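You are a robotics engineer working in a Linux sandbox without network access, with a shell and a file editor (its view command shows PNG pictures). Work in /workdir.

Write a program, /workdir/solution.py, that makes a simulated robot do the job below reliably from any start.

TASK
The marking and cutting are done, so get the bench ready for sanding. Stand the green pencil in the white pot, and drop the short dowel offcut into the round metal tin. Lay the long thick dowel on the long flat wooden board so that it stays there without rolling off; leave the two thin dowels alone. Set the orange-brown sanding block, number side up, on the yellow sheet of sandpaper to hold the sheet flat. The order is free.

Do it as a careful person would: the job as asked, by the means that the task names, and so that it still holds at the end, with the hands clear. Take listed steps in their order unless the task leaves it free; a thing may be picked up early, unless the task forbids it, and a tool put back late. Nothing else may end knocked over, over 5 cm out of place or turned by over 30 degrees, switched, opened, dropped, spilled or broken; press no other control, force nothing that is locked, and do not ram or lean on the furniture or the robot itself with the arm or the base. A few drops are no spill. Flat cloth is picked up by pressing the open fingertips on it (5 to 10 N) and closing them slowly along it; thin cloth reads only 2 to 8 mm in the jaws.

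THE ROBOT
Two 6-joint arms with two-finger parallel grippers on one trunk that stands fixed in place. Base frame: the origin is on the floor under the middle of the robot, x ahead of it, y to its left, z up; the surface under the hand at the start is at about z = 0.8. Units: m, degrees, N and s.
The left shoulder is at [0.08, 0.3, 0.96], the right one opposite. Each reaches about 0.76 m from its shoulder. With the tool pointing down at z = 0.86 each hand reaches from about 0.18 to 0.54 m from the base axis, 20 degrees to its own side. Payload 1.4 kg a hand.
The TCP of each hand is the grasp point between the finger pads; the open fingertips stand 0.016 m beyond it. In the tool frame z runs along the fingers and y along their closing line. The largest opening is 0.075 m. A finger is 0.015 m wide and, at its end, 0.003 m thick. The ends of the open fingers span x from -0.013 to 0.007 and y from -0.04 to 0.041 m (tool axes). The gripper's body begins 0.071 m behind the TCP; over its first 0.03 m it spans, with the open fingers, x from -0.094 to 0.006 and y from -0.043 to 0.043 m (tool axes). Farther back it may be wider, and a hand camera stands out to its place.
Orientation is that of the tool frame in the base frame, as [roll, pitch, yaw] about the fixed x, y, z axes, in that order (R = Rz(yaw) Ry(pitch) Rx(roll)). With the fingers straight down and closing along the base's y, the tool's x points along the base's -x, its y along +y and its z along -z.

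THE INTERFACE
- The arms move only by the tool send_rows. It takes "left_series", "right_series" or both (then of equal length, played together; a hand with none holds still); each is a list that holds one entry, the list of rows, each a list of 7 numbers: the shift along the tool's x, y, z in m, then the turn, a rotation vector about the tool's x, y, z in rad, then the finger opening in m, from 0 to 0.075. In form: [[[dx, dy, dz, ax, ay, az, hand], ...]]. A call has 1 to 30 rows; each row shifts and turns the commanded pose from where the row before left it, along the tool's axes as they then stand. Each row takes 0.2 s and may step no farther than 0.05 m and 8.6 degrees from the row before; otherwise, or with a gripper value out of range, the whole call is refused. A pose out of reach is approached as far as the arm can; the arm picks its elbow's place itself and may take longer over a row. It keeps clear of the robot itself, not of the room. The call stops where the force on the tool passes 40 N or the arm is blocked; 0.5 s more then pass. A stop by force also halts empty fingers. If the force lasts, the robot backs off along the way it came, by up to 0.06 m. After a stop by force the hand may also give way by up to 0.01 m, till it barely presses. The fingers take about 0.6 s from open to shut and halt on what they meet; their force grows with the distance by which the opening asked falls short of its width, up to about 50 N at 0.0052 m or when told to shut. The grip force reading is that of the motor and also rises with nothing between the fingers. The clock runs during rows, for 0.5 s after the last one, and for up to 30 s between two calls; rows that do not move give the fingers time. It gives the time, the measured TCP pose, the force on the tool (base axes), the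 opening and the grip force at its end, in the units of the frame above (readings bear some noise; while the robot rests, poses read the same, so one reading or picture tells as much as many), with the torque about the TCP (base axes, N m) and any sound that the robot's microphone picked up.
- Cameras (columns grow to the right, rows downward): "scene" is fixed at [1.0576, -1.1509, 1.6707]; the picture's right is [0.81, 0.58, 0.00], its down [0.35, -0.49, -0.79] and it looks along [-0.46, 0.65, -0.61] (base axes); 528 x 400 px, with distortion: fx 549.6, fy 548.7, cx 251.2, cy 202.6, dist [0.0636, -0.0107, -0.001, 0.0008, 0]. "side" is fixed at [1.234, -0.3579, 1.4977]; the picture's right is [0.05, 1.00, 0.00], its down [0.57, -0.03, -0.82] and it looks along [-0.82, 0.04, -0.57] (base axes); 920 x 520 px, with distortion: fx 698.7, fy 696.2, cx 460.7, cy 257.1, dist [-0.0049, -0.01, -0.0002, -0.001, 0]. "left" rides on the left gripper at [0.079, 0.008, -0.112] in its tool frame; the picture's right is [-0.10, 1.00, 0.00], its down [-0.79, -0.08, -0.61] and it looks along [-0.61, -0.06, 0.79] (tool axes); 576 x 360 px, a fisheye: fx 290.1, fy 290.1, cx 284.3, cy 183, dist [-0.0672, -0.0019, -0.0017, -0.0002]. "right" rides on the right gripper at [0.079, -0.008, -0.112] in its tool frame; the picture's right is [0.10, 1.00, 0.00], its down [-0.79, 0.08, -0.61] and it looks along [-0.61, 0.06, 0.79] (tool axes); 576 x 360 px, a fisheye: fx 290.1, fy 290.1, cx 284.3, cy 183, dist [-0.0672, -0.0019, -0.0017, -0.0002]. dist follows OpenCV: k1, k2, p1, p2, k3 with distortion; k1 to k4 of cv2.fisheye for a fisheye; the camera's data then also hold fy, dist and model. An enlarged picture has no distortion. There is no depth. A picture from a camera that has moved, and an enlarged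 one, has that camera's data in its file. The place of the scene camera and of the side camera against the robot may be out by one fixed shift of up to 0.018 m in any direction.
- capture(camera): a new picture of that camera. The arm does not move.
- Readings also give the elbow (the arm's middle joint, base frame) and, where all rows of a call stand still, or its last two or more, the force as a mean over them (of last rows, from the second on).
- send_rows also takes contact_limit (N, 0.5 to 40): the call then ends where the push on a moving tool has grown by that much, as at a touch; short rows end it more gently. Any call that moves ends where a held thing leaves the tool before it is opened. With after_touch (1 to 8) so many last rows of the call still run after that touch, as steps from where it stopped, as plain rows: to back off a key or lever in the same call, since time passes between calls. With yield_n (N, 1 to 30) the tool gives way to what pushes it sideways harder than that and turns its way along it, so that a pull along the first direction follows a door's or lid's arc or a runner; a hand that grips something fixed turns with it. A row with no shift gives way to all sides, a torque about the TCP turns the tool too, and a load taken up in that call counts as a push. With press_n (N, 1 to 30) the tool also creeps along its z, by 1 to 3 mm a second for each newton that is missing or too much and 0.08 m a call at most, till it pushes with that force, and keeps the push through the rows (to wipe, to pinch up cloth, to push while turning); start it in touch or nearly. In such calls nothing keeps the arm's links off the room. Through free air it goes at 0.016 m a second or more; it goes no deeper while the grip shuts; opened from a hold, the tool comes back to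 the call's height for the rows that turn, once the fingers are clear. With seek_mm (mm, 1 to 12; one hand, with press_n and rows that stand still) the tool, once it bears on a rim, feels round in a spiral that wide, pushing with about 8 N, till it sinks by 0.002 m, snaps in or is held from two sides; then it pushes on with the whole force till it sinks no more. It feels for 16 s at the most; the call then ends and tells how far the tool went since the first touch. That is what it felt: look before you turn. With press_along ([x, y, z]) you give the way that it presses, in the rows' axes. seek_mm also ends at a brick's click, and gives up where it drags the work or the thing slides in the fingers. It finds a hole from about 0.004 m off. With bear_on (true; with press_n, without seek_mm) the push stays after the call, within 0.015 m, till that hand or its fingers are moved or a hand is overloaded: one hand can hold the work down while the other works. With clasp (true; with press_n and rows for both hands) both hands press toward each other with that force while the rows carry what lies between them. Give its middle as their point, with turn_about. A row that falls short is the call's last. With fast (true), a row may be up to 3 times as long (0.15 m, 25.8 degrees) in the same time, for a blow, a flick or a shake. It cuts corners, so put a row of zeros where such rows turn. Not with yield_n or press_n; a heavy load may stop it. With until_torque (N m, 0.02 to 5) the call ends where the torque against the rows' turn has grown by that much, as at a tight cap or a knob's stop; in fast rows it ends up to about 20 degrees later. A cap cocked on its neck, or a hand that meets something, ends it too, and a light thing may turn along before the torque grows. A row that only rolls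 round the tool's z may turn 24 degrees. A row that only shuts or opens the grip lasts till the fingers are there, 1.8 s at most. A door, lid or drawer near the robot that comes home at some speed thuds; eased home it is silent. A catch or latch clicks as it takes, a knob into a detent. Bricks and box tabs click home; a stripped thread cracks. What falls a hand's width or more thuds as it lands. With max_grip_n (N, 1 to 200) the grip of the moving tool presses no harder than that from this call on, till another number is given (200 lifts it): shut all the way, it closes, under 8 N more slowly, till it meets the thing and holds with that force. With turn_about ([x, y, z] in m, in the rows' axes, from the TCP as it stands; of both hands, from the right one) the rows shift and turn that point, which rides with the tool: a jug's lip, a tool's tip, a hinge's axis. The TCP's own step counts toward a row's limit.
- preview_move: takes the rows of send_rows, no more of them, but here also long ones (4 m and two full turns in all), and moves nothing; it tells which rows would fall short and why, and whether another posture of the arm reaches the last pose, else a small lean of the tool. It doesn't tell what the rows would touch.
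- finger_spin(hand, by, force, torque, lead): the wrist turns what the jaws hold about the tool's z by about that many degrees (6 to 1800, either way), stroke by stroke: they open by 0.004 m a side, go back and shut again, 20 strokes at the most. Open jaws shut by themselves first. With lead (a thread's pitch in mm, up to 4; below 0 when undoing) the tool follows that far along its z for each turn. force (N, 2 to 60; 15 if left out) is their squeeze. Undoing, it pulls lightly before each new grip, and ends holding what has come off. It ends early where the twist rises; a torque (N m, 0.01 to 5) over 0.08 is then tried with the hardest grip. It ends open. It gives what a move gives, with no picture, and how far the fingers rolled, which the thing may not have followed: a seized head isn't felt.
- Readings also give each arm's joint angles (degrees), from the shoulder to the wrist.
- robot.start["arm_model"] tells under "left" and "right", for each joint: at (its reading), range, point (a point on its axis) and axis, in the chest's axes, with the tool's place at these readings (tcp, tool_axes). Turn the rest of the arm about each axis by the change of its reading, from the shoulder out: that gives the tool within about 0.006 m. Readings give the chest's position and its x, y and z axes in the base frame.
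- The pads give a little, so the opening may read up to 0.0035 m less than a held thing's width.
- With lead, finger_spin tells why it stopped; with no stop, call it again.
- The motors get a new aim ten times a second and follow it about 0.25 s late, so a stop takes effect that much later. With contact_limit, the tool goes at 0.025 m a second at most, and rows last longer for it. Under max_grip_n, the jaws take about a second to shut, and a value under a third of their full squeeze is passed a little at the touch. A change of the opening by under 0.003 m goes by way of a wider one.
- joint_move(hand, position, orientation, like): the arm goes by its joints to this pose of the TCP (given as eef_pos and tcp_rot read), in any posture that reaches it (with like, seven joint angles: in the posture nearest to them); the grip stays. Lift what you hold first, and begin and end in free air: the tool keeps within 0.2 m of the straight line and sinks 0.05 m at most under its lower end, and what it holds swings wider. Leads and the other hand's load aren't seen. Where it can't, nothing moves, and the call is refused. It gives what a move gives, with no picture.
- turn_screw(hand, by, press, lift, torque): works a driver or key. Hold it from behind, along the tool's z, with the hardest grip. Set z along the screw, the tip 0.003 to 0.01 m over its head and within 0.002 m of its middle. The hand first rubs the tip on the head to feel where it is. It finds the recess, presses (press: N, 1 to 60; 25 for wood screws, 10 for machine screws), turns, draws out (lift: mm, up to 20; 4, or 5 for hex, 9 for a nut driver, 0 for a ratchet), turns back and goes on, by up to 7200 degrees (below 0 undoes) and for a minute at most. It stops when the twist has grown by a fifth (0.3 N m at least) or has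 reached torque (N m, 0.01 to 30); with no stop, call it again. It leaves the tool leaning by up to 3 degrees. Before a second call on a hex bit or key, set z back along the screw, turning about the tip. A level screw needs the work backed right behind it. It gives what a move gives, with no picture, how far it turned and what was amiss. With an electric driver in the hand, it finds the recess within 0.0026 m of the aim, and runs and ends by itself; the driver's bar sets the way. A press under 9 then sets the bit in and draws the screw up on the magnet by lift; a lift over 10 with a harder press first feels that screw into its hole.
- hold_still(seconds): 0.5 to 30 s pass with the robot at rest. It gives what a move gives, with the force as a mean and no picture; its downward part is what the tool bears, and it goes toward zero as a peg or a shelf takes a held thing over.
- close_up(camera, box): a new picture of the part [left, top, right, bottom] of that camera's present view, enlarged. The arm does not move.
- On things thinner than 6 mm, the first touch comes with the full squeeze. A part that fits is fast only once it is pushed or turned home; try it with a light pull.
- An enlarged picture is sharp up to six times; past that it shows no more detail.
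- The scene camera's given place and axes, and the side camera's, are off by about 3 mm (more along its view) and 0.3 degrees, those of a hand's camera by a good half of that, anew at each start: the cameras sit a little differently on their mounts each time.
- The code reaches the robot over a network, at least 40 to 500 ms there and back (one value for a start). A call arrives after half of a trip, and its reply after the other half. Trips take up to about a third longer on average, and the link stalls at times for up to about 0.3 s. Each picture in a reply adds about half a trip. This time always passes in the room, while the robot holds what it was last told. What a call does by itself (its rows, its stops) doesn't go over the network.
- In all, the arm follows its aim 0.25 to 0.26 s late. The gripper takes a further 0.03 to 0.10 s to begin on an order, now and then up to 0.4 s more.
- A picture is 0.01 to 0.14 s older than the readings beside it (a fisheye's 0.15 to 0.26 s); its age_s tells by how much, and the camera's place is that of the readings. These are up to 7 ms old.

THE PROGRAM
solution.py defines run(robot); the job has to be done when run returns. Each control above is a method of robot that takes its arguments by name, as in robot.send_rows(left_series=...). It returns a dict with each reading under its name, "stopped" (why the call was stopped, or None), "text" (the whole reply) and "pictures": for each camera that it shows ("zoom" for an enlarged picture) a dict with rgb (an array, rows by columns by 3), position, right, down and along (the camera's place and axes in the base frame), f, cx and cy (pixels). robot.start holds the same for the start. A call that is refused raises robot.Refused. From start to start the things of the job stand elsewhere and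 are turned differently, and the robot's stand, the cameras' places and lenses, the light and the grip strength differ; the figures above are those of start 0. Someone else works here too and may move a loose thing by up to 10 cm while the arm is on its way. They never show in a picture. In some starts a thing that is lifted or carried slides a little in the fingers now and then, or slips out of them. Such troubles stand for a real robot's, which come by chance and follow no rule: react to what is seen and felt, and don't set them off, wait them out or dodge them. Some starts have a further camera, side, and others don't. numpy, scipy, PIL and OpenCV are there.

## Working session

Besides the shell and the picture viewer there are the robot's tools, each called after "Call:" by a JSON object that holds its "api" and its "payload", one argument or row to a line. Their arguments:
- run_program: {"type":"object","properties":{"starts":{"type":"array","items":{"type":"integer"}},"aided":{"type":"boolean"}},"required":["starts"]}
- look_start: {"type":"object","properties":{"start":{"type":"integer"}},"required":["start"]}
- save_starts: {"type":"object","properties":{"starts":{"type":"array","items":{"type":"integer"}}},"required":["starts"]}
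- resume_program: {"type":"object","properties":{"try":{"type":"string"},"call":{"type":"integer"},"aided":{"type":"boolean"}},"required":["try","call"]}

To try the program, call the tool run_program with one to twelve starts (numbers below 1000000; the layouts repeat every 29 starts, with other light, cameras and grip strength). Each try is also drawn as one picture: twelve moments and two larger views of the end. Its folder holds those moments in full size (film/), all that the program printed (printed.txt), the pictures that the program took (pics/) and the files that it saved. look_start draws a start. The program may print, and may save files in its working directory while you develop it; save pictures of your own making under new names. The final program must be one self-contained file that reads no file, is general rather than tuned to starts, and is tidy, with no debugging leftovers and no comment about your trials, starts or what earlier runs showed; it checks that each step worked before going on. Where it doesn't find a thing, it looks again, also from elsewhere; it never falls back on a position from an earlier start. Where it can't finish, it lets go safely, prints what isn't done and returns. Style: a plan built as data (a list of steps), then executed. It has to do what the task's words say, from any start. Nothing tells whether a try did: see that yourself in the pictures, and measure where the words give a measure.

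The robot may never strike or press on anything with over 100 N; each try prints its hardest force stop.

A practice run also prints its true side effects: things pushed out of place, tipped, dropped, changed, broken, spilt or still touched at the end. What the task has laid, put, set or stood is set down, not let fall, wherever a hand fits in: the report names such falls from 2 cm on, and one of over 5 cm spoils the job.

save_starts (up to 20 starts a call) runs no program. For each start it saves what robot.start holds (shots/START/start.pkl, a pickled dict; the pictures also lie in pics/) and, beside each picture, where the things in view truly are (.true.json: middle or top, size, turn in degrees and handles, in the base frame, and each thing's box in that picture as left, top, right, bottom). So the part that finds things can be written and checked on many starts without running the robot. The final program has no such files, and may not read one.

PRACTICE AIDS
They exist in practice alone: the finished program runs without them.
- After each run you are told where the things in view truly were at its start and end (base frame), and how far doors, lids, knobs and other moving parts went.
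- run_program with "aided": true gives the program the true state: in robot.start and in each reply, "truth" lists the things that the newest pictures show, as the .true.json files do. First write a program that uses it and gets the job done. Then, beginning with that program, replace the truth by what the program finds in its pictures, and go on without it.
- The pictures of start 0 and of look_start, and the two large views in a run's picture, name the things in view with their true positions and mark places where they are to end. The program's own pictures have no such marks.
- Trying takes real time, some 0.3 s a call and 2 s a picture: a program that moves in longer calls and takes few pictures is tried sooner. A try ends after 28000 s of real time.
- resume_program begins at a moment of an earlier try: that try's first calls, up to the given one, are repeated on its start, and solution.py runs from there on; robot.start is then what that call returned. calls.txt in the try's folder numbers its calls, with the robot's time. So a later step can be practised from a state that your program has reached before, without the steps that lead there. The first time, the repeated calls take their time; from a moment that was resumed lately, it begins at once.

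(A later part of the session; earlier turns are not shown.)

Call:
{"api": "run_program", "payload": {
  "starts": [379,380,381,382,383,384,385,386,387,388,389,390]
}}

```text
start 379: the program ran to its end; ended at 551 s after 298 calls; force stops 0; side effects: none; picture: runs/047_start379/film.png
truly, at the start (base frame, m): pencil middle [0.53, -0.292, 0.804], turned -91.0 degrees; pen pot middle [0.607, -0.566, 0.85], turned -43.0 degrees; dowel end middle [0.622, -0.398, 0.815], turned 8.0 degrees; scrap tin middle [0.652, -0.274, 0.835], turned 149.0 degrees; thick four-spot dowel middle [0.45, -0.28, 0.816], turned 90.0 degrees; backer board top top [0.331, -0.282, 0.838], turned 93.0 degrees; coarse sanding block middle [0.645, 0.124, 0.816], turned -69.0 degrees; sandpaper sheet middle [0.57, -0.06, 0.8], its own corners [[0.649, -0.104, 0.8], [0.629, 0.009, 0.8], [0.491, -0.015, 0.8], [0.511, -0.129, 0.8]], 100% lying open; tape measure middle [0.34, 0.37, 0.833], turned 110.0 degrees; sander switch middle [0.451, 0.557, 0.887], slid to 0.0 (shut 0.0, open 0.016); cordless drill middle [0.399, -0.808, 0.936], turned -62.0 degrees; battery pack middle [0.398, -0.806, 0.823], turned -62.0 degrees; drill direction switch middle [0.401, -0.8, 0.962], slid to 0.006 (shut -0.006, open 0.006); palm sander middle [0.415, 0.574, 0.867], turned 164.0 degrees; drill trigger middle [0.406, -0.822, 0.95], slid to -0.0 (shut 0.0, open 0.01); fine sanding block middle [0.7, 0.38, 0.816], turned 82.0 degrees
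truly, at the end (base frame, m): pencil middle [0.606, -0.561, 0.895], turned 154.0 degrees; pen pot middle [0.607, -0.566, 0.85], turned -43.0 degrees; dowel end middle [0.676, -0.266, 0.82], turned 122.0 degrees; scrap tin middle [0.652, -0.274, 0.835], turned 149.0 degrees; thick four-spot dowel middle [0.331, -0.281, 0.854], turned 94.0 degrees; backer board top top [0.331, -0.282, 0.838], turned 93.0 degrees; coarse sanding block middle [0.572, -0.061, 0.816], turned 0.0 degrees; sandpaper sheet middle [0.569, -0.06, 0.8], its own corners [[0.648, -0.104, 0.8], [0.628, 0.009, 0.8], [0.49, -0.015, 0.801], [0.51, -0.129, 0.8]], 100% lying open; tape measure middle [0.34, 0.37, 0.833], turned 110.0 degrees; backer board middle [0.331, -0.282, 0.819], turned 93.0 degrees; sander switch middle [0.451, 0.557, 0.887], slid to 0.0 (shut 0.0, open 0.016); palm sander middle [0.415, 0.574, 0.867], turned 164.0 degrees; battery pack middle [0.339, 0.618, 0.885], turned 162.0 degrees
truly, parts that move: sander switch slides from 0 (shut) to 16 (open) mm: 0 at the start, 0 to 0 on the way, 0 at the end; drill direction switch slides from -6 (shut) to 6 (open) mm: 6 at the start, 6 to 6 on the way, 6 at the end; drill trigger slides from 0 (shut) to 10 (open) mm: -0 at the start, -0 to -0 on the way, -0 at the end; drill speed switch slides from 0 (shut) to 14 (open) mm: 0 at the start, 0 to 0 on the way, 0 at the end; spare bar clamp release lever turns from 0 (shut) to 22 (open) degrees: -0 at the start, -0 to -0 on the way, -0 at the end; spare bar clamp trigger turns from 0 (shut) to 24 (open) degrees: -0 at the start, -0 to -0 on the way, -0 at the end
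While trying to lay the thick dowel on the board: the dowel slipped out of the fingers
While trying to drop the offcut into the tin: the hand does not get over the offcut
The bench is ready for sanding.

start 380: the program ran to its end; ended at 385 s after 183 calls; force stops 0; side effects: none; picture: runs/047_start380/film.png
truly, at the start (base frame, m): pencil middle [0.452, -0.45, 0.804], turned -78.0 degrees; pen pot middle [0.48, -0.685, 0.85], turned -99.0 degrees; dowel end middle [0.59, -0.559, 0.815], turned -86.0 degrees; scrap tin middle [0.547, -0.447, 0.835], turned 172.0 degrees; thick four-spot dowel middle [0.4, -0.43, 0.816], turned 90.0 degrees; backer board top top [0.281, -0.432, 0.838], turned 93.0 degrees; coarse sanding block middle [0.531, -0.033, 0.816], turned 36.0 degrees; sandpaper sheet middle [0.52, -0.21, 0.8], its own corners [[0.599, -0.254, 0.8], [0.579, -0.141, 0.8], [0.441, -0.165, 0.8], [0.461, -0.279, 0.8]], 100% lying open; sander switch middle [0.401, 0.407, 0.887], slid to 0.0 (shut 0.0, open 0.016); palm sander middle [0.365, 0.424, 0.867], turned 164.0 degrees; tape measure middle [0.29, 0.22, 0.833], turned 110.0 degrees; battery pack middle [0.289, 0.468, 0.885], turned 162.0 degrees; backer board middle [0.281, -0.432, 0.819], turned 93.0 degrees; fine sanding block middle [0.65, 0.23, 0.816], turned 82.0 degrees; cordless drill middle [0.349, -0.958, 0.936], turned -62.0 degrees; battery pack middle [0.348, -0.956, 0.823], turned -62.0 degrees
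truly, at the end (base frame, m): pencil middle [0.473, -0.668, 0.884], turned 121.0 degrees; pen pot middle [0.48, -0.685, 0.85], turned -98.0 degrees; dowel end middle [0.546, -0.437, 0.819], turned -161.0 degrees; scrap tin middle [0.547, -0.447, 0.835], turned 172.0 degrees; thick four-spot dowel middle [0.281, -0.432, 0.854], turned 93.0 degrees; backer board top top [0.281, -0.432, 0.838], turned 93.0 degrees; coarse sanding block middle [0.537, -0.206, 0.816], turned 11.0 degrees; sandpaper sheet middle [0.527, -0.212, 0.8], its own corners [[0.608, -0.252, 0.8], [0.583, -0.14, 0.8], [0.446, -0.171, 0.801], [0.471, -0.283, 0.8]], 100% lying open; sander switch middle [0.401, 0.407, 0.887], slid to 0.0 (shut 0.0, open 0.016); battery pack middle [0.289, 0.468, 0.885], turned 162.0 degrees; palm sander middle [0.365, 0.424, 0.867], turned 164.0 degrees; tape measure middle [0.29, 0.22, 0.833], turned 110.0 degrees; backer board middle [0.281, -0.432, 0.819], turned 93.0 degrees; fine sanding block middle [0.65, 0.23, 0.816], turned 82.0 degrees
truly, parts that move: sander switch slides from 0 (shut) to 16 (open) mm: 0 at the start, 0 to 0 on the way, 0 at the end; drill direction switch slides from -6 (shut) to 6 (open) mm: 6 at the start, 6 to 6 on the way, 6 at the end; drill speed switch slides from 0 (shut) to 14 (open) mm: 0 at the start, 0 to 0 on the way, 0 at the end; drill trigger slides from 0 (shut) to 10 (open) mm: -0 at the start, -0 to -0 on the way, -0 at the end
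The bench is ready for sanding.

start 381: the program ran to its end; ended at 401 s after 185 calls; force stops 0; side effects: none; picture: runs/047_start381/film.png
truly, at the start (base frame, m): pencil middle [0.466, -0.316, 0.804], turned -90.0 degrees; pen pot middle [0.539, -0.66, 0.85], turned 46.0 degrees; dowel end middle [0.525, -0.365, 0.815], turned 159.0 degrees; scrap tin middle [0.603, -0.263, 0.835], turned -56.0 degrees; thick four-spot dowel middle [0.4, -0.33, 0.816], turned 90.0 degrees; backer board top top [0.281, -0.332, 0.838], turned 93.0 degrees; coarse sanding block middle [0.473, 0.158, 0.816], turned 4.0 degrees; sandpaper sheet middle [0.52, -0.11, 0.8], its own corners [[0.599, -0.154, 0.8], [0.579, -0.041, 0.8], [0.441, -0.065, 0.8], [0.461, -0.179, 0.8]], 100% lying open; tape measure middle [0.29, 0.32, 0.833], turned 110.0 degrees; backer board middle [0.281, -0.332, 0.819], turned 93.0 degrees; sander switch middle [0.401, 0.507, 0.887], slid to 0.0 (shut 0.0, open 0.016); palm sander middle [0.365, 0.524, 0.867], turned 164.0 degrees; fine sanding block middle [0.65, 0.33, 0.816], turned 82.0 degrees; battery pack middle [0.289, 0.568, 0.885], turned 162.0 degrees; thin dowel middle [0.697, -0.24, 0.808], turned 90.0 degrees; thin dowel middle [0.736, -0.27, 0.808], turned 90.0 degrees
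truly, at the end (base frame, m): pencil middle [0.55, -0.674, 0.882], turned 125.0 degrees; pen pot middle [0.539, -0.66, 0.85], turned 46.0 degrees; dowel end middle [0.617, -0.27, 0.819], turned -122.0 degrees; scrap tin middle [0.603, -0.263, 0.835], turned -56.0 degrees; thick four-spot dowel middle [0.281, -0.333, 0.854], turned 93.0 degrees; backer board top top [0.281, -0.332, 0.838], turned 93.0 degrees; coarse sanding block middle [0.522, -0.111, 0.816], turned 9.0 degrees; sandpaper sheet middle [0.526, -0.111, 0.8], its own corners [[0.606, -0.153, 0.8], [0.583, -0.04, 0.8], [0.446, -0.068, 0.801], [0.468, -0.181, 0.8]], 100% lying open; tape measure middle [0.29, 0.32, 0.833], turned 110.0 degrees; backer board middle [0.281, -0.332, 0.819], turned 93.0 degrees; sander switch middle [0.401, 0.507, 0.887], slid to 0.0 (shut 0.0, open 0.016); palm sander middle [0.365, 0.524, 0.867], turned 164.0 degrees; battery pack middle [0.289, 0.568, 0.885], turned 162.0 degrees; fine sanding block middle [0.65, 0.33, 0.816], turned 82.0 degrees
truly, parts that move: sander switch slides from 0 (shut) to 16 (open) mm: 0 at the start, 0 to 0 on the way, 0 at the end; drill direction switch slides from -6 (shut) to 6 (open) mm: 6 at the start, 6 to 6 on the way, 6 at the end; drill speed switch slides from 0 (shut) to 14 (open) mm: 0 at the start, 0 to 0 on the way, 0 at the end; drill trigger slides from 0 (shut) to 10 (open) mm: -0 at the start, -0 to -0 on the way, -0 at the end; spare bar clamp release lever turns from 0 (shut) to 22 (open) degrees: -0 at the start, -0 to -0 on the way, -0 at the end; spare bar clamp trigger turns from 0 (shut) to 24 (open) degrees: -0 at the start, -0 to -0 on the way, -0 at the end
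The bench is ready for sanding.

start 382: the program ran to its end; ended at 360 s after 184 calls; force stops 0; side effects: none; picture: runs/047_start382/film.png
truly, at the start (base frame, m): pencil middle [0.54, -0.43, 0.804], turned -101.0 degrees; pen pot middle [0.579, -0.671, 0.85], turned 146.0 degrees; dowel end middle [0.675, -0.527, 0.815], turned 1.0 degrees; scrap tin middle [0.65, -0.366, 0.835], turned -120.0 degrees; thick four-spot dowel middle [0.45, -0.38, 0.816], turned 90.0 degrees; backer board top top [0.331, -0.382, 0.838], turned 93.0 degrees; coarse sanding block middle [0.546, 0.065, 0.816], turned -72.0 degrees; sandpaper sheet middle [0.57, -0.16, 0.8], its own corners [[0.649, -0.204, 0.8], [0.629, -0.091, 0.8], [0.491, -0.115, 0.8], [0.511, -0.229, 0.8]], 100% lying open; tape measure middle [0.34, 0.27, 0.833], turned 110.0 degrees; sander switch middle [0.451, 0.457, 0.887], slid to 0.0 (shut 0.0, open 0.016); palm sander middle [0.415, 0.474, 0.867], turned 164.0 degrees; battery pack middle [0.339, 0.518, 0.885], turned 162.0 degrees; backer board middle [0.331, -0.382, 0.819], turned 93.0 degrees; fine sanding block middle [0.7, 0.28, 0.816], turned 82.0 degrees; cordless drill middle [0.399, -0.908, 0.936], turned -62.0 degrees; battery pack middle [0.398, -0.906, 0.823], turned -62.0 degrees
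truly, at the end (base frame, m): pencil middle [0.595, -0.682, 0.883], turned -38.0 degrees; pen pot middle [0.579, -0.671, 0.85], turned 146.0 degrees; dowel end middle [0.643, -0.368, 0.819], turned 56.0 degrees; scrap tin middle [0.65, -0.366, 0.835], turned -120.0 degrees; thick four-spot dowel middle [0.331, -0.381, 0.854], turned 93.0 degrees; backer board top top [0.331, -0.382, 0.838], turned 93.0 degrees; coarse sanding block middle [0.563, -0.146, 0.816], turned -31.0 degrees; sandpaper sheet middle [0.569, -0.16, 0.8], its own corners [[0.647, -0.206, 0.8], [0.629, -0.093, 0.8], [0.491, -0.114, 0.8], [0.508, -0.228, 0.8]], 100% lying open; tape measure middle [0.34, 0.27, 0.833], turned 110.0 degrees; backer board middle [0.331, -0.382, 0.819], turned 93.0 degrees; sander switch middle [0.451, 0.457, 0.887], slid to 0.0 (shut 0.0, open 0.016); battery pack middle [0.339, 0.518, 0.885], turned 162.0 degrees; palm sander middle [0.415, 0.474, 0.867], turned 164.0 degrees
truly, parts that move: sander switch slides from 0 (shut) to 16 (open) mm: 0 at the start, 0 to 0 on the way, 0 at the end; drill direction switch slides from -6 (shut) to 6 (open) mm: 6 at the start, 6 to 6 on the way, 6 at the end; drill speed switch slides from 0 (shut) to 14 (open) mm: 0 at the start, 0 to 0 on the way, 0 at the end; drill trigger slides from 0 (shut) to 10 (open) mm: -0 at the start, -0 to -0 on the way, -0 at the end; spare bar clamp release lever turns from 0 (shut) to 22 (open) degrees: -0 at the start, -0 to -0 on the way, -0 at the end
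The bench is ready for sanding.

start 383: the program ran to its end; ended at 420 s after 208 calls; force stops 0; side effects: none; picture: runs/047_start383/film.png
truly, at the start (base frame, m): pencil middle [0.57, -0.41, 0.804], turned 90.0 degrees; pen pot middle [0.638, -0.644, 0.85], turned 31.0 degrees; dowel end middle [0.643, -0.517, 0.815], turned 57.0 degrees; scrap tin middle [0.657, -0.343, 0.835], turned 28.0 degrees; thick four-spot dowel middle [0.495, -0.283, 0.816], turned 92.0 degrees; backer board top top [0.381, -0.382, 0.838], turned 93.0 degrees; coarse sanding block middle [0.694, 0.007, 0.816], turned 89.0 degrees; sandpaper sheet middle [0.62, -0.16, 0.8], its own corners [[0.699, -0.204, 0.8], [0.679, -0.091, 0.8], [0.541, -0.115, 0.8], [0.561, -0.229, 0.8]], 100% lying open; tape measure middle [0.39, 0.27, 0.833], turned 110.0 degrees; sander switch middle [0.501, 0.457, 0.887], slid to 0.0 (shut 0.0, open 0.016); palm sander middle [0.465, 0.474, 0.867], turned 164.0 degrees; battery pack middle [0.389, 0.518, 0.885], turned 162.0 degrees; backer board middle [0.381, -0.382, 0.819], turned 93.0 degrees; fine sanding block middle [0.75, 0.28, 0.816], turned 82.0 degrees; cordless drill middle [0.449, -0.908, 0.936], turned -62.0 degrees; battery pack middle [0.448, -0.906, 0.823], turned -62.0 degrees
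truly, at the end (base frame, m): pencil middle [0.641, -0.646, 0.895], turned -114.0 degrees; pen pot middle [0.638, -0.644, 0.85], turned 32.0 degrees; dowel end middle [0.677, -0.361, 0.819], turned 72.0 degrees; scrap tin middle [0.657, -0.343, 0.835], turned 28.0 degrees; thick four-spot dowel middle [0.381, -0.384, 0.854], turned 93.0 degrees; backer board top top [0.381, -0.382, 0.838], turned 93.0 degrees; coarse sanding block middle [0.619, -0.157, 0.816], turned 11.0 degrees; sandpaper sheet middle [0.62, -0.16, 0.8], its own corners [[0.699, -0.205, 0.8], [0.679, -0.091, 0.8], [0.541, -0.115, 0.801], [0.561, -0.229, 0.8]], 100% lying open; tape measure middle [0.39, 0.27, 0.833], turned 110.0 degrees; backer board middle [0.381, -0.382, 0.819], turned 93.0 degrees; battery pack middle [0.389, 0.518, 0.885], turned 162.0 degrees; sander switch middle [0.501, 0.457, 0.887], slid to 0.0 (shut 0.0, open 0.016); palm sander middle [0.465, 0.474, 0.867], turned 164.0 degrees
truly, parts that move: sander switch slides from 0 (shut) to 16 (open) mm: 0 at the start, 0 to 0 on the way, 0 at the end; drill direction switch slides from -6 (shut) to 6 (open) mm: 6 at the start, 6 to 6 on the way, 6 at the end; spare bar clamp release lever turns from 0 (shut) to 22 (open) degrees: -0 at the start, -0 to -0 on the way, -0 at the end; drill speed switch slides from 0 (shut) to 14 (open) mm: 0 at the start, 0 to 0 on the way, 0 at the end; drill trigger slides from 0 (shut) to 10 (open) mm: -0 at the start, -0 to -0 on the way, -0 at the end; drill chuck turns from 0 (shut) to 360 (open) degrees: 0 at the start, 0 to 0 on the way, 0 at the end
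The bench is ready for sanding.

start 384: the program ran to its end; ended at 351 s after 177 calls; force stops 0; side effects: none; picture: runs/047_start384/film.png
truly, at the start (base frame, m): pencil middle [0.484, -0.411, 0.804], turned 74.0 degrees; pen pot middle [0.549, -0.708, 0.85], turned 169.0 degrees; dowel end middle [0.536, -0.529, 0.815], turned 25.0 degrees; scrap tin middle [0.593, -0.436, 0.835], turned 179.0 degrees; thick four-spot dowel middle [0.4, -0.43, 0.816], turned 90.0 degrees; backer board top top [0.281, -0.432, 0.838], turned 93.0 degrees; coarse sanding block middle [0.496, 0.008, 0.816], turned 11.0 degrees; sandpaper sheet middle [0.52, -0.21, 0.8], its own corners [[0.599, -0.254, 0.8], [0.579, -0.141, 0.8], [0.441, -0.165, 0.8], [0.461, -0.279, 0.8]], 100% lying open; sander switch middle [0.401, 0.407, 0.887], slid to 0.0 (shut 0.0, open 0.016); tape measure middle [0.29, 0.22, 0.833], turned 110.0 degrees; palm sander middle [0.365, 0.424, 0.867], turned 164.0 degrees; battery pack middle [0.289, 0.468, 0.885], turned 162.0 degrees; backer board middle [0.281, -0.432, 0.819], turned 93.0 degrees; fine sanding block middle [0.65, 0.23, 0.816], turned 82.0 degrees; cordless drill middle [0.349, -0.958, 0.936], turned -62.0 degrees; battery pack middle [0.348, -0.956, 0.823], turned -62.0 degrees
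truly, at the end (base frame, m): pencil middle [0.549, -0.71, 0.895], turned 179.0 degrees; pen pot middle [0.549, -0.708, 0.85], turned 169.0 degrees; dowel end middle [0.608, -0.495, 0.82], turned 105.0 degrees; scrap tin middle [0.622, -0.486, 0.835], turned 180.0 degrees; thick four-spot dowel middle [0.28, -0.432, 0.854], turned 93.0 degrees; backer board top top [0.281, -0.432, 0.838], turned 93.0 degrees; coarse sanding block middle [0.519, -0.212, 0.816], turned 10.0 degrees; sandpaper sheet middle [0.52, -0.21, 0.8], its own corners [[0.599, -0.255, 0.8], [0.579, -0.141, 0.8], [0.441, -0.165, 0.801], [0.461, -0.279, 0.8]], 100% lying open; sander switch middle [0.401, 0.407, 0.887], slid to 0.0 (shut 0.0, open 0.016); battery pack middle [0.289, 0.468, 0.885], turned 162.0 degrees; tape measure middle [0.29, 0.22, 0.833], turned 110.0 degrees; palm sander middle [0.365, 0.424, 0.867], turned 164.0 degrees; backer board middle [0.281, -0.432, 0.819], turned 93.0 degrees; fine sanding block middle [0.65, 0.23, 0.816], turned 82.0 degrees
truly, parts that move: sander switch slides from 0 (shut) to 16 (open) mm: 0 at the start, 0 to 0 on the way, 0 at the end; drill direction switch slides from -6 (shut) to 6 (open) mm: 6 at the start, 6 to 6 on the way, 6 at the end; drill speed switch slides from 0 (shut) to 14 (open) mm: 0 at the start, 0 to 0 on the way, 0 at the end; spare bar clamp trigger turns from 0 (shut) to 24 (open) degrees: -0 at the start, -0 to -0 on the way, -0 at the end
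The bench is ready for sanding.

start 385: the program ran to its end; ended at 485 s after 221 calls; force stops 0; side effects: none; picture: runs/047_start385/film.png
truly, at the start (base frame, m): pencil middle [0.51, -0.346, 0.804], turned -74.0 degrees; pen pot middle [0.648, -0.613, 0.85], turned 61.0 degrees; dowel end middle [0.661, -0.405, 0.815], turned 97.0 degrees; scrap tin middle [0.616, -0.257, 0.835], turned -21.0 degrees; thick four-spot dowel middle [0.45, -0.33, 0.816], turned 90.0 degrees; backer board top top [0.331, -0.332, 0.838], turned 93.0 degrees; coarse sanding block middle [0.582, 0.129, 0.816], turned 102.0 degrees; sandpaper sheet middle [0.57, -0.11, 0.8], its own corners [[0.649, -0.154, 0.8], [0.629, -0.041, 0.8], [0.491, -0.065, 0.8], [0.511, -0.179, 0.8]], 100% lying open; tape measure middle [0.34, 0.32, 0.833], turned 110.0 degrees; sander switch middle [0.451, 0.507, 0.887], slid to 0.0 (shut 0.0, open 0.016); palm sander middle [0.415, 0.524, 0.867], turned 164.0 degrees; battery pack middle [0.339, 0.568, 0.885], turned 162.0 degrees; cordless drill middle [0.399, -0.858, 0.936], turned -62.0 degrees; battery pack middle [0.398, -0.856, 0.823], turned -62.0 degrees; fine sanding block middle [0.7, 0.33, 0.816], turned 82.0 degrees; drill direction switch middle [0.401, -0.85, 0.962], slid to 0.006 (shut -0.006, open 0.006)
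truly, at the end (base frame, m): pencil middle [0.639, -0.597, 0.882], turned -61.0 degrees; pen pot middle [0.648, -0.613, 0.85], turned 61.0 degrees; dowel end middle [0.603, -0.278, 0.82], turned 149.0 degrees; scrap tin middle [0.616, -0.257, 0.835], turned -21.0 degrees; thick four-spot dowel middle [0.333, -0.33, 0.854], turned 93.0 degrees; backer board top top [0.331, -0.332, 0.838], turned 93.0 degrees; coarse sanding block middle [0.57, -0.112, 0.816], turned 169.0 degrees; sandpaper sheet middle [0.57, -0.11, 0.8], its own corners [[0.649, -0.155, 0.8], [0.629, -0.042, 0.8], [0.491, -0.065, 0.8], [0.511, -0.179, 0.8]], 100% lying open; tape measure middle [0.34, 0.32, 0.833], turned 110.0 degrees; backer board middle [0.331, -0.332, 0.819], turned 93.0 degrees; sander switch middle [0.451, 0.507, 0.887], slid to 0.0 (shut 0.0, open 0.016); battery pack middle [0.339, 0.568, 0.885], turned 162.0 degrees; palm sander middle [0.415, 0.524, 0.867], turned 164.0 degrees
truly, parts that move: sander switch slides from 0 (shut) to 16 (open) mm: 0 at the start, 0 to 0 on the way, 0 at the end; drill direction switch slides from -6 (shut) to 6 (open) mm: 6 at the start, 6 to 6 on the way, 6 at the end; drill trigger slides from 0 (shut) to 10 (open) mm: -0 at the start, -0 to -0 on the way, -0 at the end; drill speed switch slides from 0 (shut) to 14 (open) mm: 0 at the start, 0 to 0 on the way, 0 at the end; spare bar clamp release lever turns from 0 (shut) to 22 (open) degrees: -0 at the start, -0 to -0 on the way, -0 at the end; spare bar clamp trigger turns from 0 (shut) to 24 (open) degrees: -0 at the start, -0 to -0 on the way, -0 at the end; spare bar clamp sliding jaw slides from 0 (shut) to 155 (open) mm: 35 at the start, 35 to 35 on the way, 35 at the end
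While trying to stand the pencil in the pot: the pencil slipped out of the fingers
While clearing the right hand: stopped in row 1 (right hand): the held thing left the tool; the commanded pose is now the measured one
The bench is ready for sanding.

start 386: the program ran to its end; ended at 486 s after 243 calls; force stops 0; side effects: none; picture: runs/047_start386/film.png
truly, at the start (base frame, m): pencil middle [0.457, -0.264, 0.804], turned 76.0 degrees; pen pot middle [0.528, -0.622, 0.85], turned 133.0 degrees; dowel end middle [0.636, -0.506, 0.815], turned -145.0 degrees; scrap tin middle [0.586, -0.388, 0.835], turned -111.0 degrees; thick four-spot dowel middle [0.4, -0.33, 0.816], turned 90.0 degrees; backer board top top [0.281, -0.332, 0.838], turned 93.0 degrees; coarse sanding block middle [0.532, 0.08, 0.816], turned 26.0 degrees; sandpaper sheet middle [0.52, -0.11, 0.8], its own corners [[0.599, -0.154, 0.8], [0.579, -0.041, 0.8], [0.441, -0.065, 0.8], [0.461, -0.179, 0.8]], 100% lying open; tape measure middle [0.29, 0.32, 0.833], turned 110.0 degrees; backer board middle [0.281, -0.332, 0.819], turned 93.0 degrees; sander switch middle [0.401, 0.507, 0.887], slid to 0.0 (shut 0.0, open 0.016); palm sander middle [0.365, 0.524, 0.867], turned 164.0 degrees; fine sanding block middle [0.65, 0.33, 0.816], turned 82.0 degrees; thin dowel middle [0.697, -0.24, 0.808], turned 90.0 degrees; thin dowel middle [0.736, -0.27, 0.808], turned 90.0 degrees
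truly, at the end (base frame, m): pencil middle [0.533, -0.64, 0.883], turned -77.0 degrees; pen pot middle [0.528, -0.622, 0.85], turned 133.0 degrees; dowel end middle [0.636, -0.506, 0.815], turned -145.0 degrees; scrap tin middle [0.586, -0.388, 0.835], turned -111.0 degrees; thick four-spot dowel middle [0.281, -0.333, 0.854], turned 93.0 degrees; backer board top top [0.281, -0.332, 0.838], turned 93.0 degrees; coarse sanding block middle [0.519, -0.111, 0.816], turned 10.0 degrees; sandpaper sheet middle [0.52, -0.11, 0.8], its own corners [[0.599, -0.155, 0.8], [0.579, -0.041, 0.8], [0.441, -0.065, 0.801], [0.461, -0.179, 0.8]], 100% lying open; tape measure middle [0.29, 0.32, 0.833], turned 110.0 degrees; backer board middle [0.281, -0.332, 0.819], turned 93.0 degrees; sander switch middle [0.401, 0.507, 0.887], slid to 0.0 (shut 0.0, open 0.016); palm sander middle [0.365, 0.524, 0.867], turned 164.0 degrees; fine sanding block middle [0.65, 0.33, 0.816], turned 82.0 degrees
truly, parts that move: sander switch slides from 0 (shut) to 16 (open) mm: 0 at the start, 0 to 0 on the way, 0 at the end; drill direction switch slides from -6 (shut) to 6 (open) mm: 6 at the start, 6 to 6 on the way, 6 at the end; spare bar clamp release lever turns from 0 (shut) to 22 (open) degrees: -0 at the start, -0 to -0 on the way, -0 at the end; drill trigger slides from 0 (shut) to 10 (open) mm: -0 at the start, -0 to -0 on the way, -0 at the end; drill speed switch slides from 0 (shut) to 14 (open) mm: 0 at the start, 0 to 0 on the way, 0 at the end
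While trying to drop the offcut into the tin: the offcut cannot be gripped where it is
While trying to drop the offcut into the tin: the offcut cannot be gripped where it is
While trying to drop the offcut into the tin: the offcut cannot be gripped where it is
While trying to stand the pencil in the pot: the pencil slipped out of the fingers
While clearing the right hand: stopped in row 2 (right hand): the held thing left the tool; the commanded pose is now the measured one
While trying to drop the offcut into the tin: the offcut cannot be gripped where it is
While trying to drop the offcut into the tin: the offcut cannot be gripped where it is
While trying to drop the offcut into the tin: the offcut cannot be gripped where it is
While trying to drop the offcut into the tin: the offcut cannot be gripped where it is
While trying to drop the offcut into the tin: the offcut cannot be gripped where it is
While trying to drop the offcut into the tin: the offcut cannot be gripped where it is
Not done: drop the offcut into the tin

start 387: the program ran to its end; ended at 353 s after 179 calls; force stops 0; side effects: none; picture: runs/047_start387/film.png
truly, at the start (base frame, m): pencil middle [0.536, -0.406, 0.804], turned 81.0 degrees; pen pot middle [0.602, -0.611, 0.85], turned 47.0 degrees; dowel end middle [0.635, -0.515, 0.815], turned -63.0 degrees; scrap tin middle [0.631, -0.3, 0.835], turned 73.0 degrees; thick four-spot dowel middle [0.45, -0.38, 0.816], turned 90.0 degrees; backer board top top [0.331, -0.382, 0.838], turned 93.0 degrees; coarse sanding block middle [0.564, -0.007, 0.816], turned -18.0 degrees; sandpaper sheet middle [0.57, -0.16, 0.8], its own corners [[0.649, -0.204, 0.8], [0.629, -0.091, 0.8], [0.491, -0.115, 0.8], [0.511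, -0.229, 0.8]], 100% lying open; tape measure middle [0.34, 0.27, 0.833], turned 110.0 degrees; sander switch middle [0.451, 0.457, 0.887], slid to 0.0 (shut 0.0, open 0.016); palm sander middle [0.415, 0.474, 0.867], turned 164.0 degrees; battery pack middle [0.339, 0.518, 0.885], turned 162.0 degrees; backer board middle [0.331, -0.382, 0.819], turned 93.0 degrees; fine sanding block middle [0.7, 0.28, 0.816], turned 82.0 degrees; cordless drill middle [0.399, -0.908, 0.936], turned -62.0 degrees; battery pack middle [0.398, -0.906, 0.823], turned -62.0 degrees
truly, at the end (base frame, m): pencil middle [0.601, -0.593, 0.883], turned -69.0 degrees; pen pot middle [0.602, -0.611, 0.85], turned 47.0 degrees; dowel end middle [0.618, -0.299, 0.819], turned -39.0 degrees; scrap tin middle [0.631, -0.3, 0.835], turned 73.0 degrees; thick four-spot dowel middle [0.331, -0.382, 0.854], turned 93.0 degrees; backer board top top [0.331, -0.382, 0.838], turned 93.0 degrees; coarse sanding block middle [0.571, -0.159, 0.816], turned 10.0 degrees; sandpaper sheet middle [0.57, -0.16, 0.8], its own corners [[0.649, -0.204, 0.8], [0.629, -0.091, 0.8], [0.491, -0.115, 0.801], [0.511, -0.229, 0.8]], 100% lying open; tape measure middle [0.34, 0.27, 0.833], turned 110.0 degrees; backer board middle [0.331, -0.382, 0.819], turned 93.0 degrees; sander switch middle [0.451, 0.457, 0.887], slid to 0.0 (shut 0.0, open 0.016); palm sander middle [0.415, 0.474, 0.867], turned 164.0 degrees
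truly, parts that move: sander switch slides from 0 (shut) to 16 (open) mm: 0 at the start, 0 to 0 on the way, 0 at the end; drill direction switch slides from -6 (shut) to 6 (open) mm: 6 at the start, 6 to 6 on the way, 6 at the end; spare bar clamp release lever turns from 0 (shut) to 22 (open) degrees: -0 at the start, -0 to -0 on the way, -0 at the end; drill speed switch slides from 0 (shut) to 14 (open) mm: 0 at the start, 0 to 0 on the way, 0 at the end; drill trigger slides from 0 (shut) to 10 (open) mm: -0 at the start, -0 to -0 on the way, -0 at the end
The bench is ready for sanding.

start 388: the program ran to its end; ended at 517 s after 277 calls; force stops 0; side effects: none; picture: runs/047_start388/film.png
truly, at the start (base frame, m): pencil middle [0.592, -0.512, 0.804], turned 3.0 degrees; pen pot middle [0.637, -0.647, 0.85], turned 115.0 degrees; dowel end middle [0.543, -0.434, 0.815], turned -131.0 degrees; scrap tin middle [0.648, -0.328, 0.835], turned 84.0 degrees; thick four-spot dowel middle [0.433, -0.406, 0.816], turned 91.0 degrees; backer board top top [0.331, -0.382, 0.838], turned 93.0 degrees; coarse sanding block middle [0.578, 0.034, 0.816], turned 52.0 degrees; sandpaper sheet middle [0.57, -0.16, 0.8], its own corners [[0.649, -0.204, 0.8], [0.629, -0.091, 0.8], [0.491, -0.115, 0.8], [0.511, -0.229, 0.8]], 100% lying open; tape measure middle [0.34, 0.27, 0.833], turned 110.0 degrees; sander switch middle [0.451, 0.457, 0.887], slid to 0.0 (shut 0.0, open 0.016); palm sander middle [0.415, 0.474, 0.867], turned 164.0 degrees; battery pack middle [0.339, 0.518, 0.885], turned 162.0 degrees; backer board middle [0.331, -0.382, 0.819], turned 93.0 degrees; fine sanding block middle [0.7, 0.28, 0.816], turned 82.0 degrees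; cordless drill middle [0.399, -0.908, 0.936], turned -62.0 degrees; battery pack middle [0.398, -0.906, 0.823], turned -62.0 degrees
truly, at the end (base frame, m): pencil middle [0.62, -0.651, 0.882], turned 9.0 degrees; pen pot middle [0.637, -0.647, 0.85], turned 115.0 degrees; dowel end middle [0.66, -0.33, 0.819], turned -65.0 degrees; scrap tin middle [0.648, -0.328, 0.835], turned 83.0 degrees; thick four-spot dowel middle [0.333, -0.382, 0.854], turned 93.0 degrees; backer board top top [0.331, -0.382, 0.838], turned 93.0 degrees; coarse sanding block middle [0.567, -0.165, 0.816], turned 10.0 degrees; sandpaper sheet middle [0.569, -0.167, 0.8], its own corners [[0.648, -0.212, 0.8], [0.628, -0.099, 0.8], [0.49, -0.122, 0.801], [0.51, -0.236, 0.8]], 100% lying open; tape measure middle [0.34, 0.27, 0.833], turned 110.0 degrees; backer board middle [0.331, -0.382, 0.819], turned 93.0 degrees; sander switch middle [0.451, 0.457, 0.887], slid to 0.0 (shut 0.0, open 0.016); battery pack middle [0.339, 0.518, 0.885], turned 162.0 degrees; palm sander middle [0.415, 0.474, 0.867], turned 164.0 degrees
truly, parts that move: sander switch slides from 0 (shut) to 16 (open) mm: 0 at the start, 0 to 0 on the way, 0 at the end; drill direction switch slides from -6 (shut) to 6 (open) mm: 6 at the start, 6 to 6 on the way, 6 at the end; drill speed switch slides from 0 (shut) to 14 (open) mm: 0 at the start, 0 to 0 on the way, 0 at the end; drill trigger slides from 0 (shut) to 10 (open) mm: -0 at the start, -0 to -0 on the way, -0 at the end; spare bar clamp release lever turns from 0 (shut) to 22 (open) degrees: -0 at the start, -0 to -0 on the way, -0 at the end
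The bench is ready for sanding.

start 389: the program ran to its end; ended at 415 s after 225 calls; force stops 0; side effects: none; picture: runs/047_start389/film.png
truly, at the start (base frame, m): pencil middle [0.461, -0.38, 0.804], turned -90.0 degrees; pen pot middle [0.519, -0.536, 0.85], turned 63.0 degrees; dowel end middle [0.619, -0.417, 0.815], turned 76.0 degrees; scrap tin middle [0.602, -0.314, 0.835], turned 65.0 degrees; thick four-spot dowel middle [0.395, -0.305, 0.816], turned -90.0 degrees; backer board top top [0.281, -0.382, 0.838], turned 93.0 degrees; coarse sanding block middle [0.569, 0.058, 0.816], turned -150.0 degrees; sandpaper sheet middle [0.52, -0.16, 0.8], its own corners [[0.599, -0.204, 0.8], [0.579, -0.091, 0.8], [0.441, -0.115, 0.8], [0.461, -0.229, 0.8]], 100% lying open; tape measure middle [0.29, 0.27, 0.833], turned 110.0 degrees; sander switch middle [0.401, 0.457, 0.887], slid to 0.0 (shut 0.0, open 0.016); backer board middle [0.281, -0.382, 0.819], turned 93.0 degrees; palm sander middle [0.365, 0.474, 0.867], turned 164.0 degrees; battery pack middle [0.289, 0.518, 0.885], turned 162.0 degrees; fine sanding block middle [0.65, 0.28, 0.816], turned 82.0 degrees; thin dowel middle [0.697, -0.29, 0.808], turned 90.0 degrees; thin dowel middle [0.736, -0.32, 0.808], turned 90.0 degrees
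truly, at the end (base frame, m): pencil middle [0.502, -0.54, 0.882], turned 14.0 degrees; pen pot middle [0.519, -0.536, 0.85], turned 63.0 degrees; dowel end middle [0.581, -0.3, 0.82], turned 62.0 degrees; scrap tin middle [0.602, -0.314, 0.835], turned 65.0 degrees; thick four-spot dowel middle [0.283, -0.381, 0.854], turned -87.0 degrees; backer board top top [0.281, -0.382, 0.838], turned 93.0 degrees; coarse sanding block middle [0.52, -0.155, 0.816], turned -172.0 degrees; sandpaper sheet middle [0.52, -0.16, 0.8], its own corners [[0.598, -0.205, 0.8], [0.58, -0.092, 0.8], [0.442, -0.114, 0.8], [0.46, -0.227, 0.8]], 100% lying open; tape measure middle [0.29, 0.27, 0.833], turned 110.0 degrees; sander switch middle [0.401, 0.457, 0.887], slid to 0.0 (shut 0.0, open 0.016); backer board middle [0.281, -0.382, 0.819], turned 93.0 degrees; palm sander middle [0.365, 0.474, 0.867], turned 164.0 degrees; fine sanding block middle [0.65, 0.28, 0.816], turned 82.0 degrees
truly, parts that move: sander switch slides from 0 (shut) to 16 (open) mm: 0 at the start, 0 to 0 on the way, 0 at the end; drill direction switch slides from -6 (shut) to 6 (open) mm: 6 at the start, 6 to 6 on the way, 6 at the end; drill speed switch slides from 0 (shut) to 14 (open) mm: 0 at the start, 0 to 0 on the way, 0 at the end; drill trigger slides from 0 (shut) to 10 (open) mm: -0 at the start, -0 to -0 on the way, -0 at the end
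While trying to lay the thick dowel on the board: the dowel slipped out of the fingers
While clearing the right hand: stopped in row 2 (right hand): the held thing left the tool; the commanded pose is now the measured one
The bench is ready for sanding.

start 390: the program ran to its end; ended at 492 s after 259 calls; force stops 0; side effects: none; picture: runs/047_start390/film.png
truly, at the start (base frame, m): pencil middle [0.625, -0.399, 0.804], turned 178.0 degrees; pen pot middle [0.557, -0.606, 0.85], turned 57.0 degrees; dowel end middle [0.601, -0.457, 0.815], turned 34.0 degrees; scrap tin middle [0.632, -0.298, 0.835], turned -98.0 degrees; thick four-spot dowel middle [0.45, -0.38, 0.816], turned 90.0 degrees; backer board top top [0.331, -0.382, 0.838], turned 93.0 degrees; coarse sanding block middle [0.566, 0.094, 0.816], turned 31.0 degrees; sandpaper sheet middle [0.57, -0.16, 0.8], its own corners [[0.649, -0.204, 0.8], [0.629, -0.091, 0.8], [0.491, -0.115, 0.8], [0.511, -0.229, 0.8]], 100% lying open; tape measure middle [0.34, 0.27, 0.833], turned 110.0 degrees; sander switch middle [0.451, 0.457, 0.887], slid to 0.0 (shut 0.0, open 0.016); palm sander middle [0.415, 0.474, 0.867], turned 164.0 degrees; battery pack middle [0.339, 0.518, 0.885], turned 162.0 degrees; backer board middle [0.331, -0.382, 0.819], turned 93.0 degrees; fine sanding block middle [0.7, 0.28, 0.816], turned 82.0 degrees; cordless drill middle [0.399, -0.908, 0.936], turned -62.0 degrees; battery pack middle [0.398, -0.906, 0.823], turned -62.0 degrees
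truly, at the end (base frame, m): pencil middle [0.575, -0.603, 0.882], turned -178.0 degrees; pen pot middle [0.557, -0.606, 0.85], turned 57.0 degrees; dowel end middle [0.637, -0.3, 0.819], turned 60.0 degrees; scrap tin middle [0.632, -0.298, 0.835], turned -98.0 degrees; thick four-spot dowel middle [0.331, -0.381, 0.854], turned 93.0 degrees; backer board top top [0.331, -0.382, 0.838], turned 93.0 degrees; coarse sanding block middle [0.575, -0.156, 0.816], turned 13.0 degrees; sandpaper sheet middle [0.571, -0.159, 0.8], its own corners [[0.65, -0.203, 0.8], [0.63, -0.09, 0.8], [0.492, -0.115, 0.801], [0.512, -0.228, 0.8]], 100% lying open; tape measure middle [0.34, 0.27, 0.833], turned 110.0 degrees; backer board middle [0.331, -0.382, 0.819], turned 93.0 degrees; sander switch middle [0.451, 0.457, 0.887], slid to 0.0 (shut 0.0, open 0.016); battery pack middle [0.339, 0.518, 0.885], turned 162.0 degrees; palm sander middle [0.415, 0.474, 0.867], turned 164.0 degrees
truly, parts that move: sander switch slides from 0 (shut) to 16 (open) mm: 0 at the start, 0 to 0 on the way, 0 at the end; drill direction switch slides from -6 (shut) to 6 (open) mm: 6 at the start, 6 to 6 on the way, 6 at the end; drill trigger slides from 0 (shut) to 10 (open) mm: -0 at the start, -0 to -0 on the way, -0 at the end; drill speed switch slides from 0 (shut) to 14 (open) mm: 0 at the start, 0 to 0 on the way, 0 at the end
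While trying to set the sanding block on the sandpaper: the block slipped out of the fingers
While trying to stand the pencil in the pot: the pencil slipped out of the fingers
While clearing the right hand: stopped in row 1 (right hand): the held thing left the tool; the commanded pose is now the measured one
The bench is ready for sanding.
```

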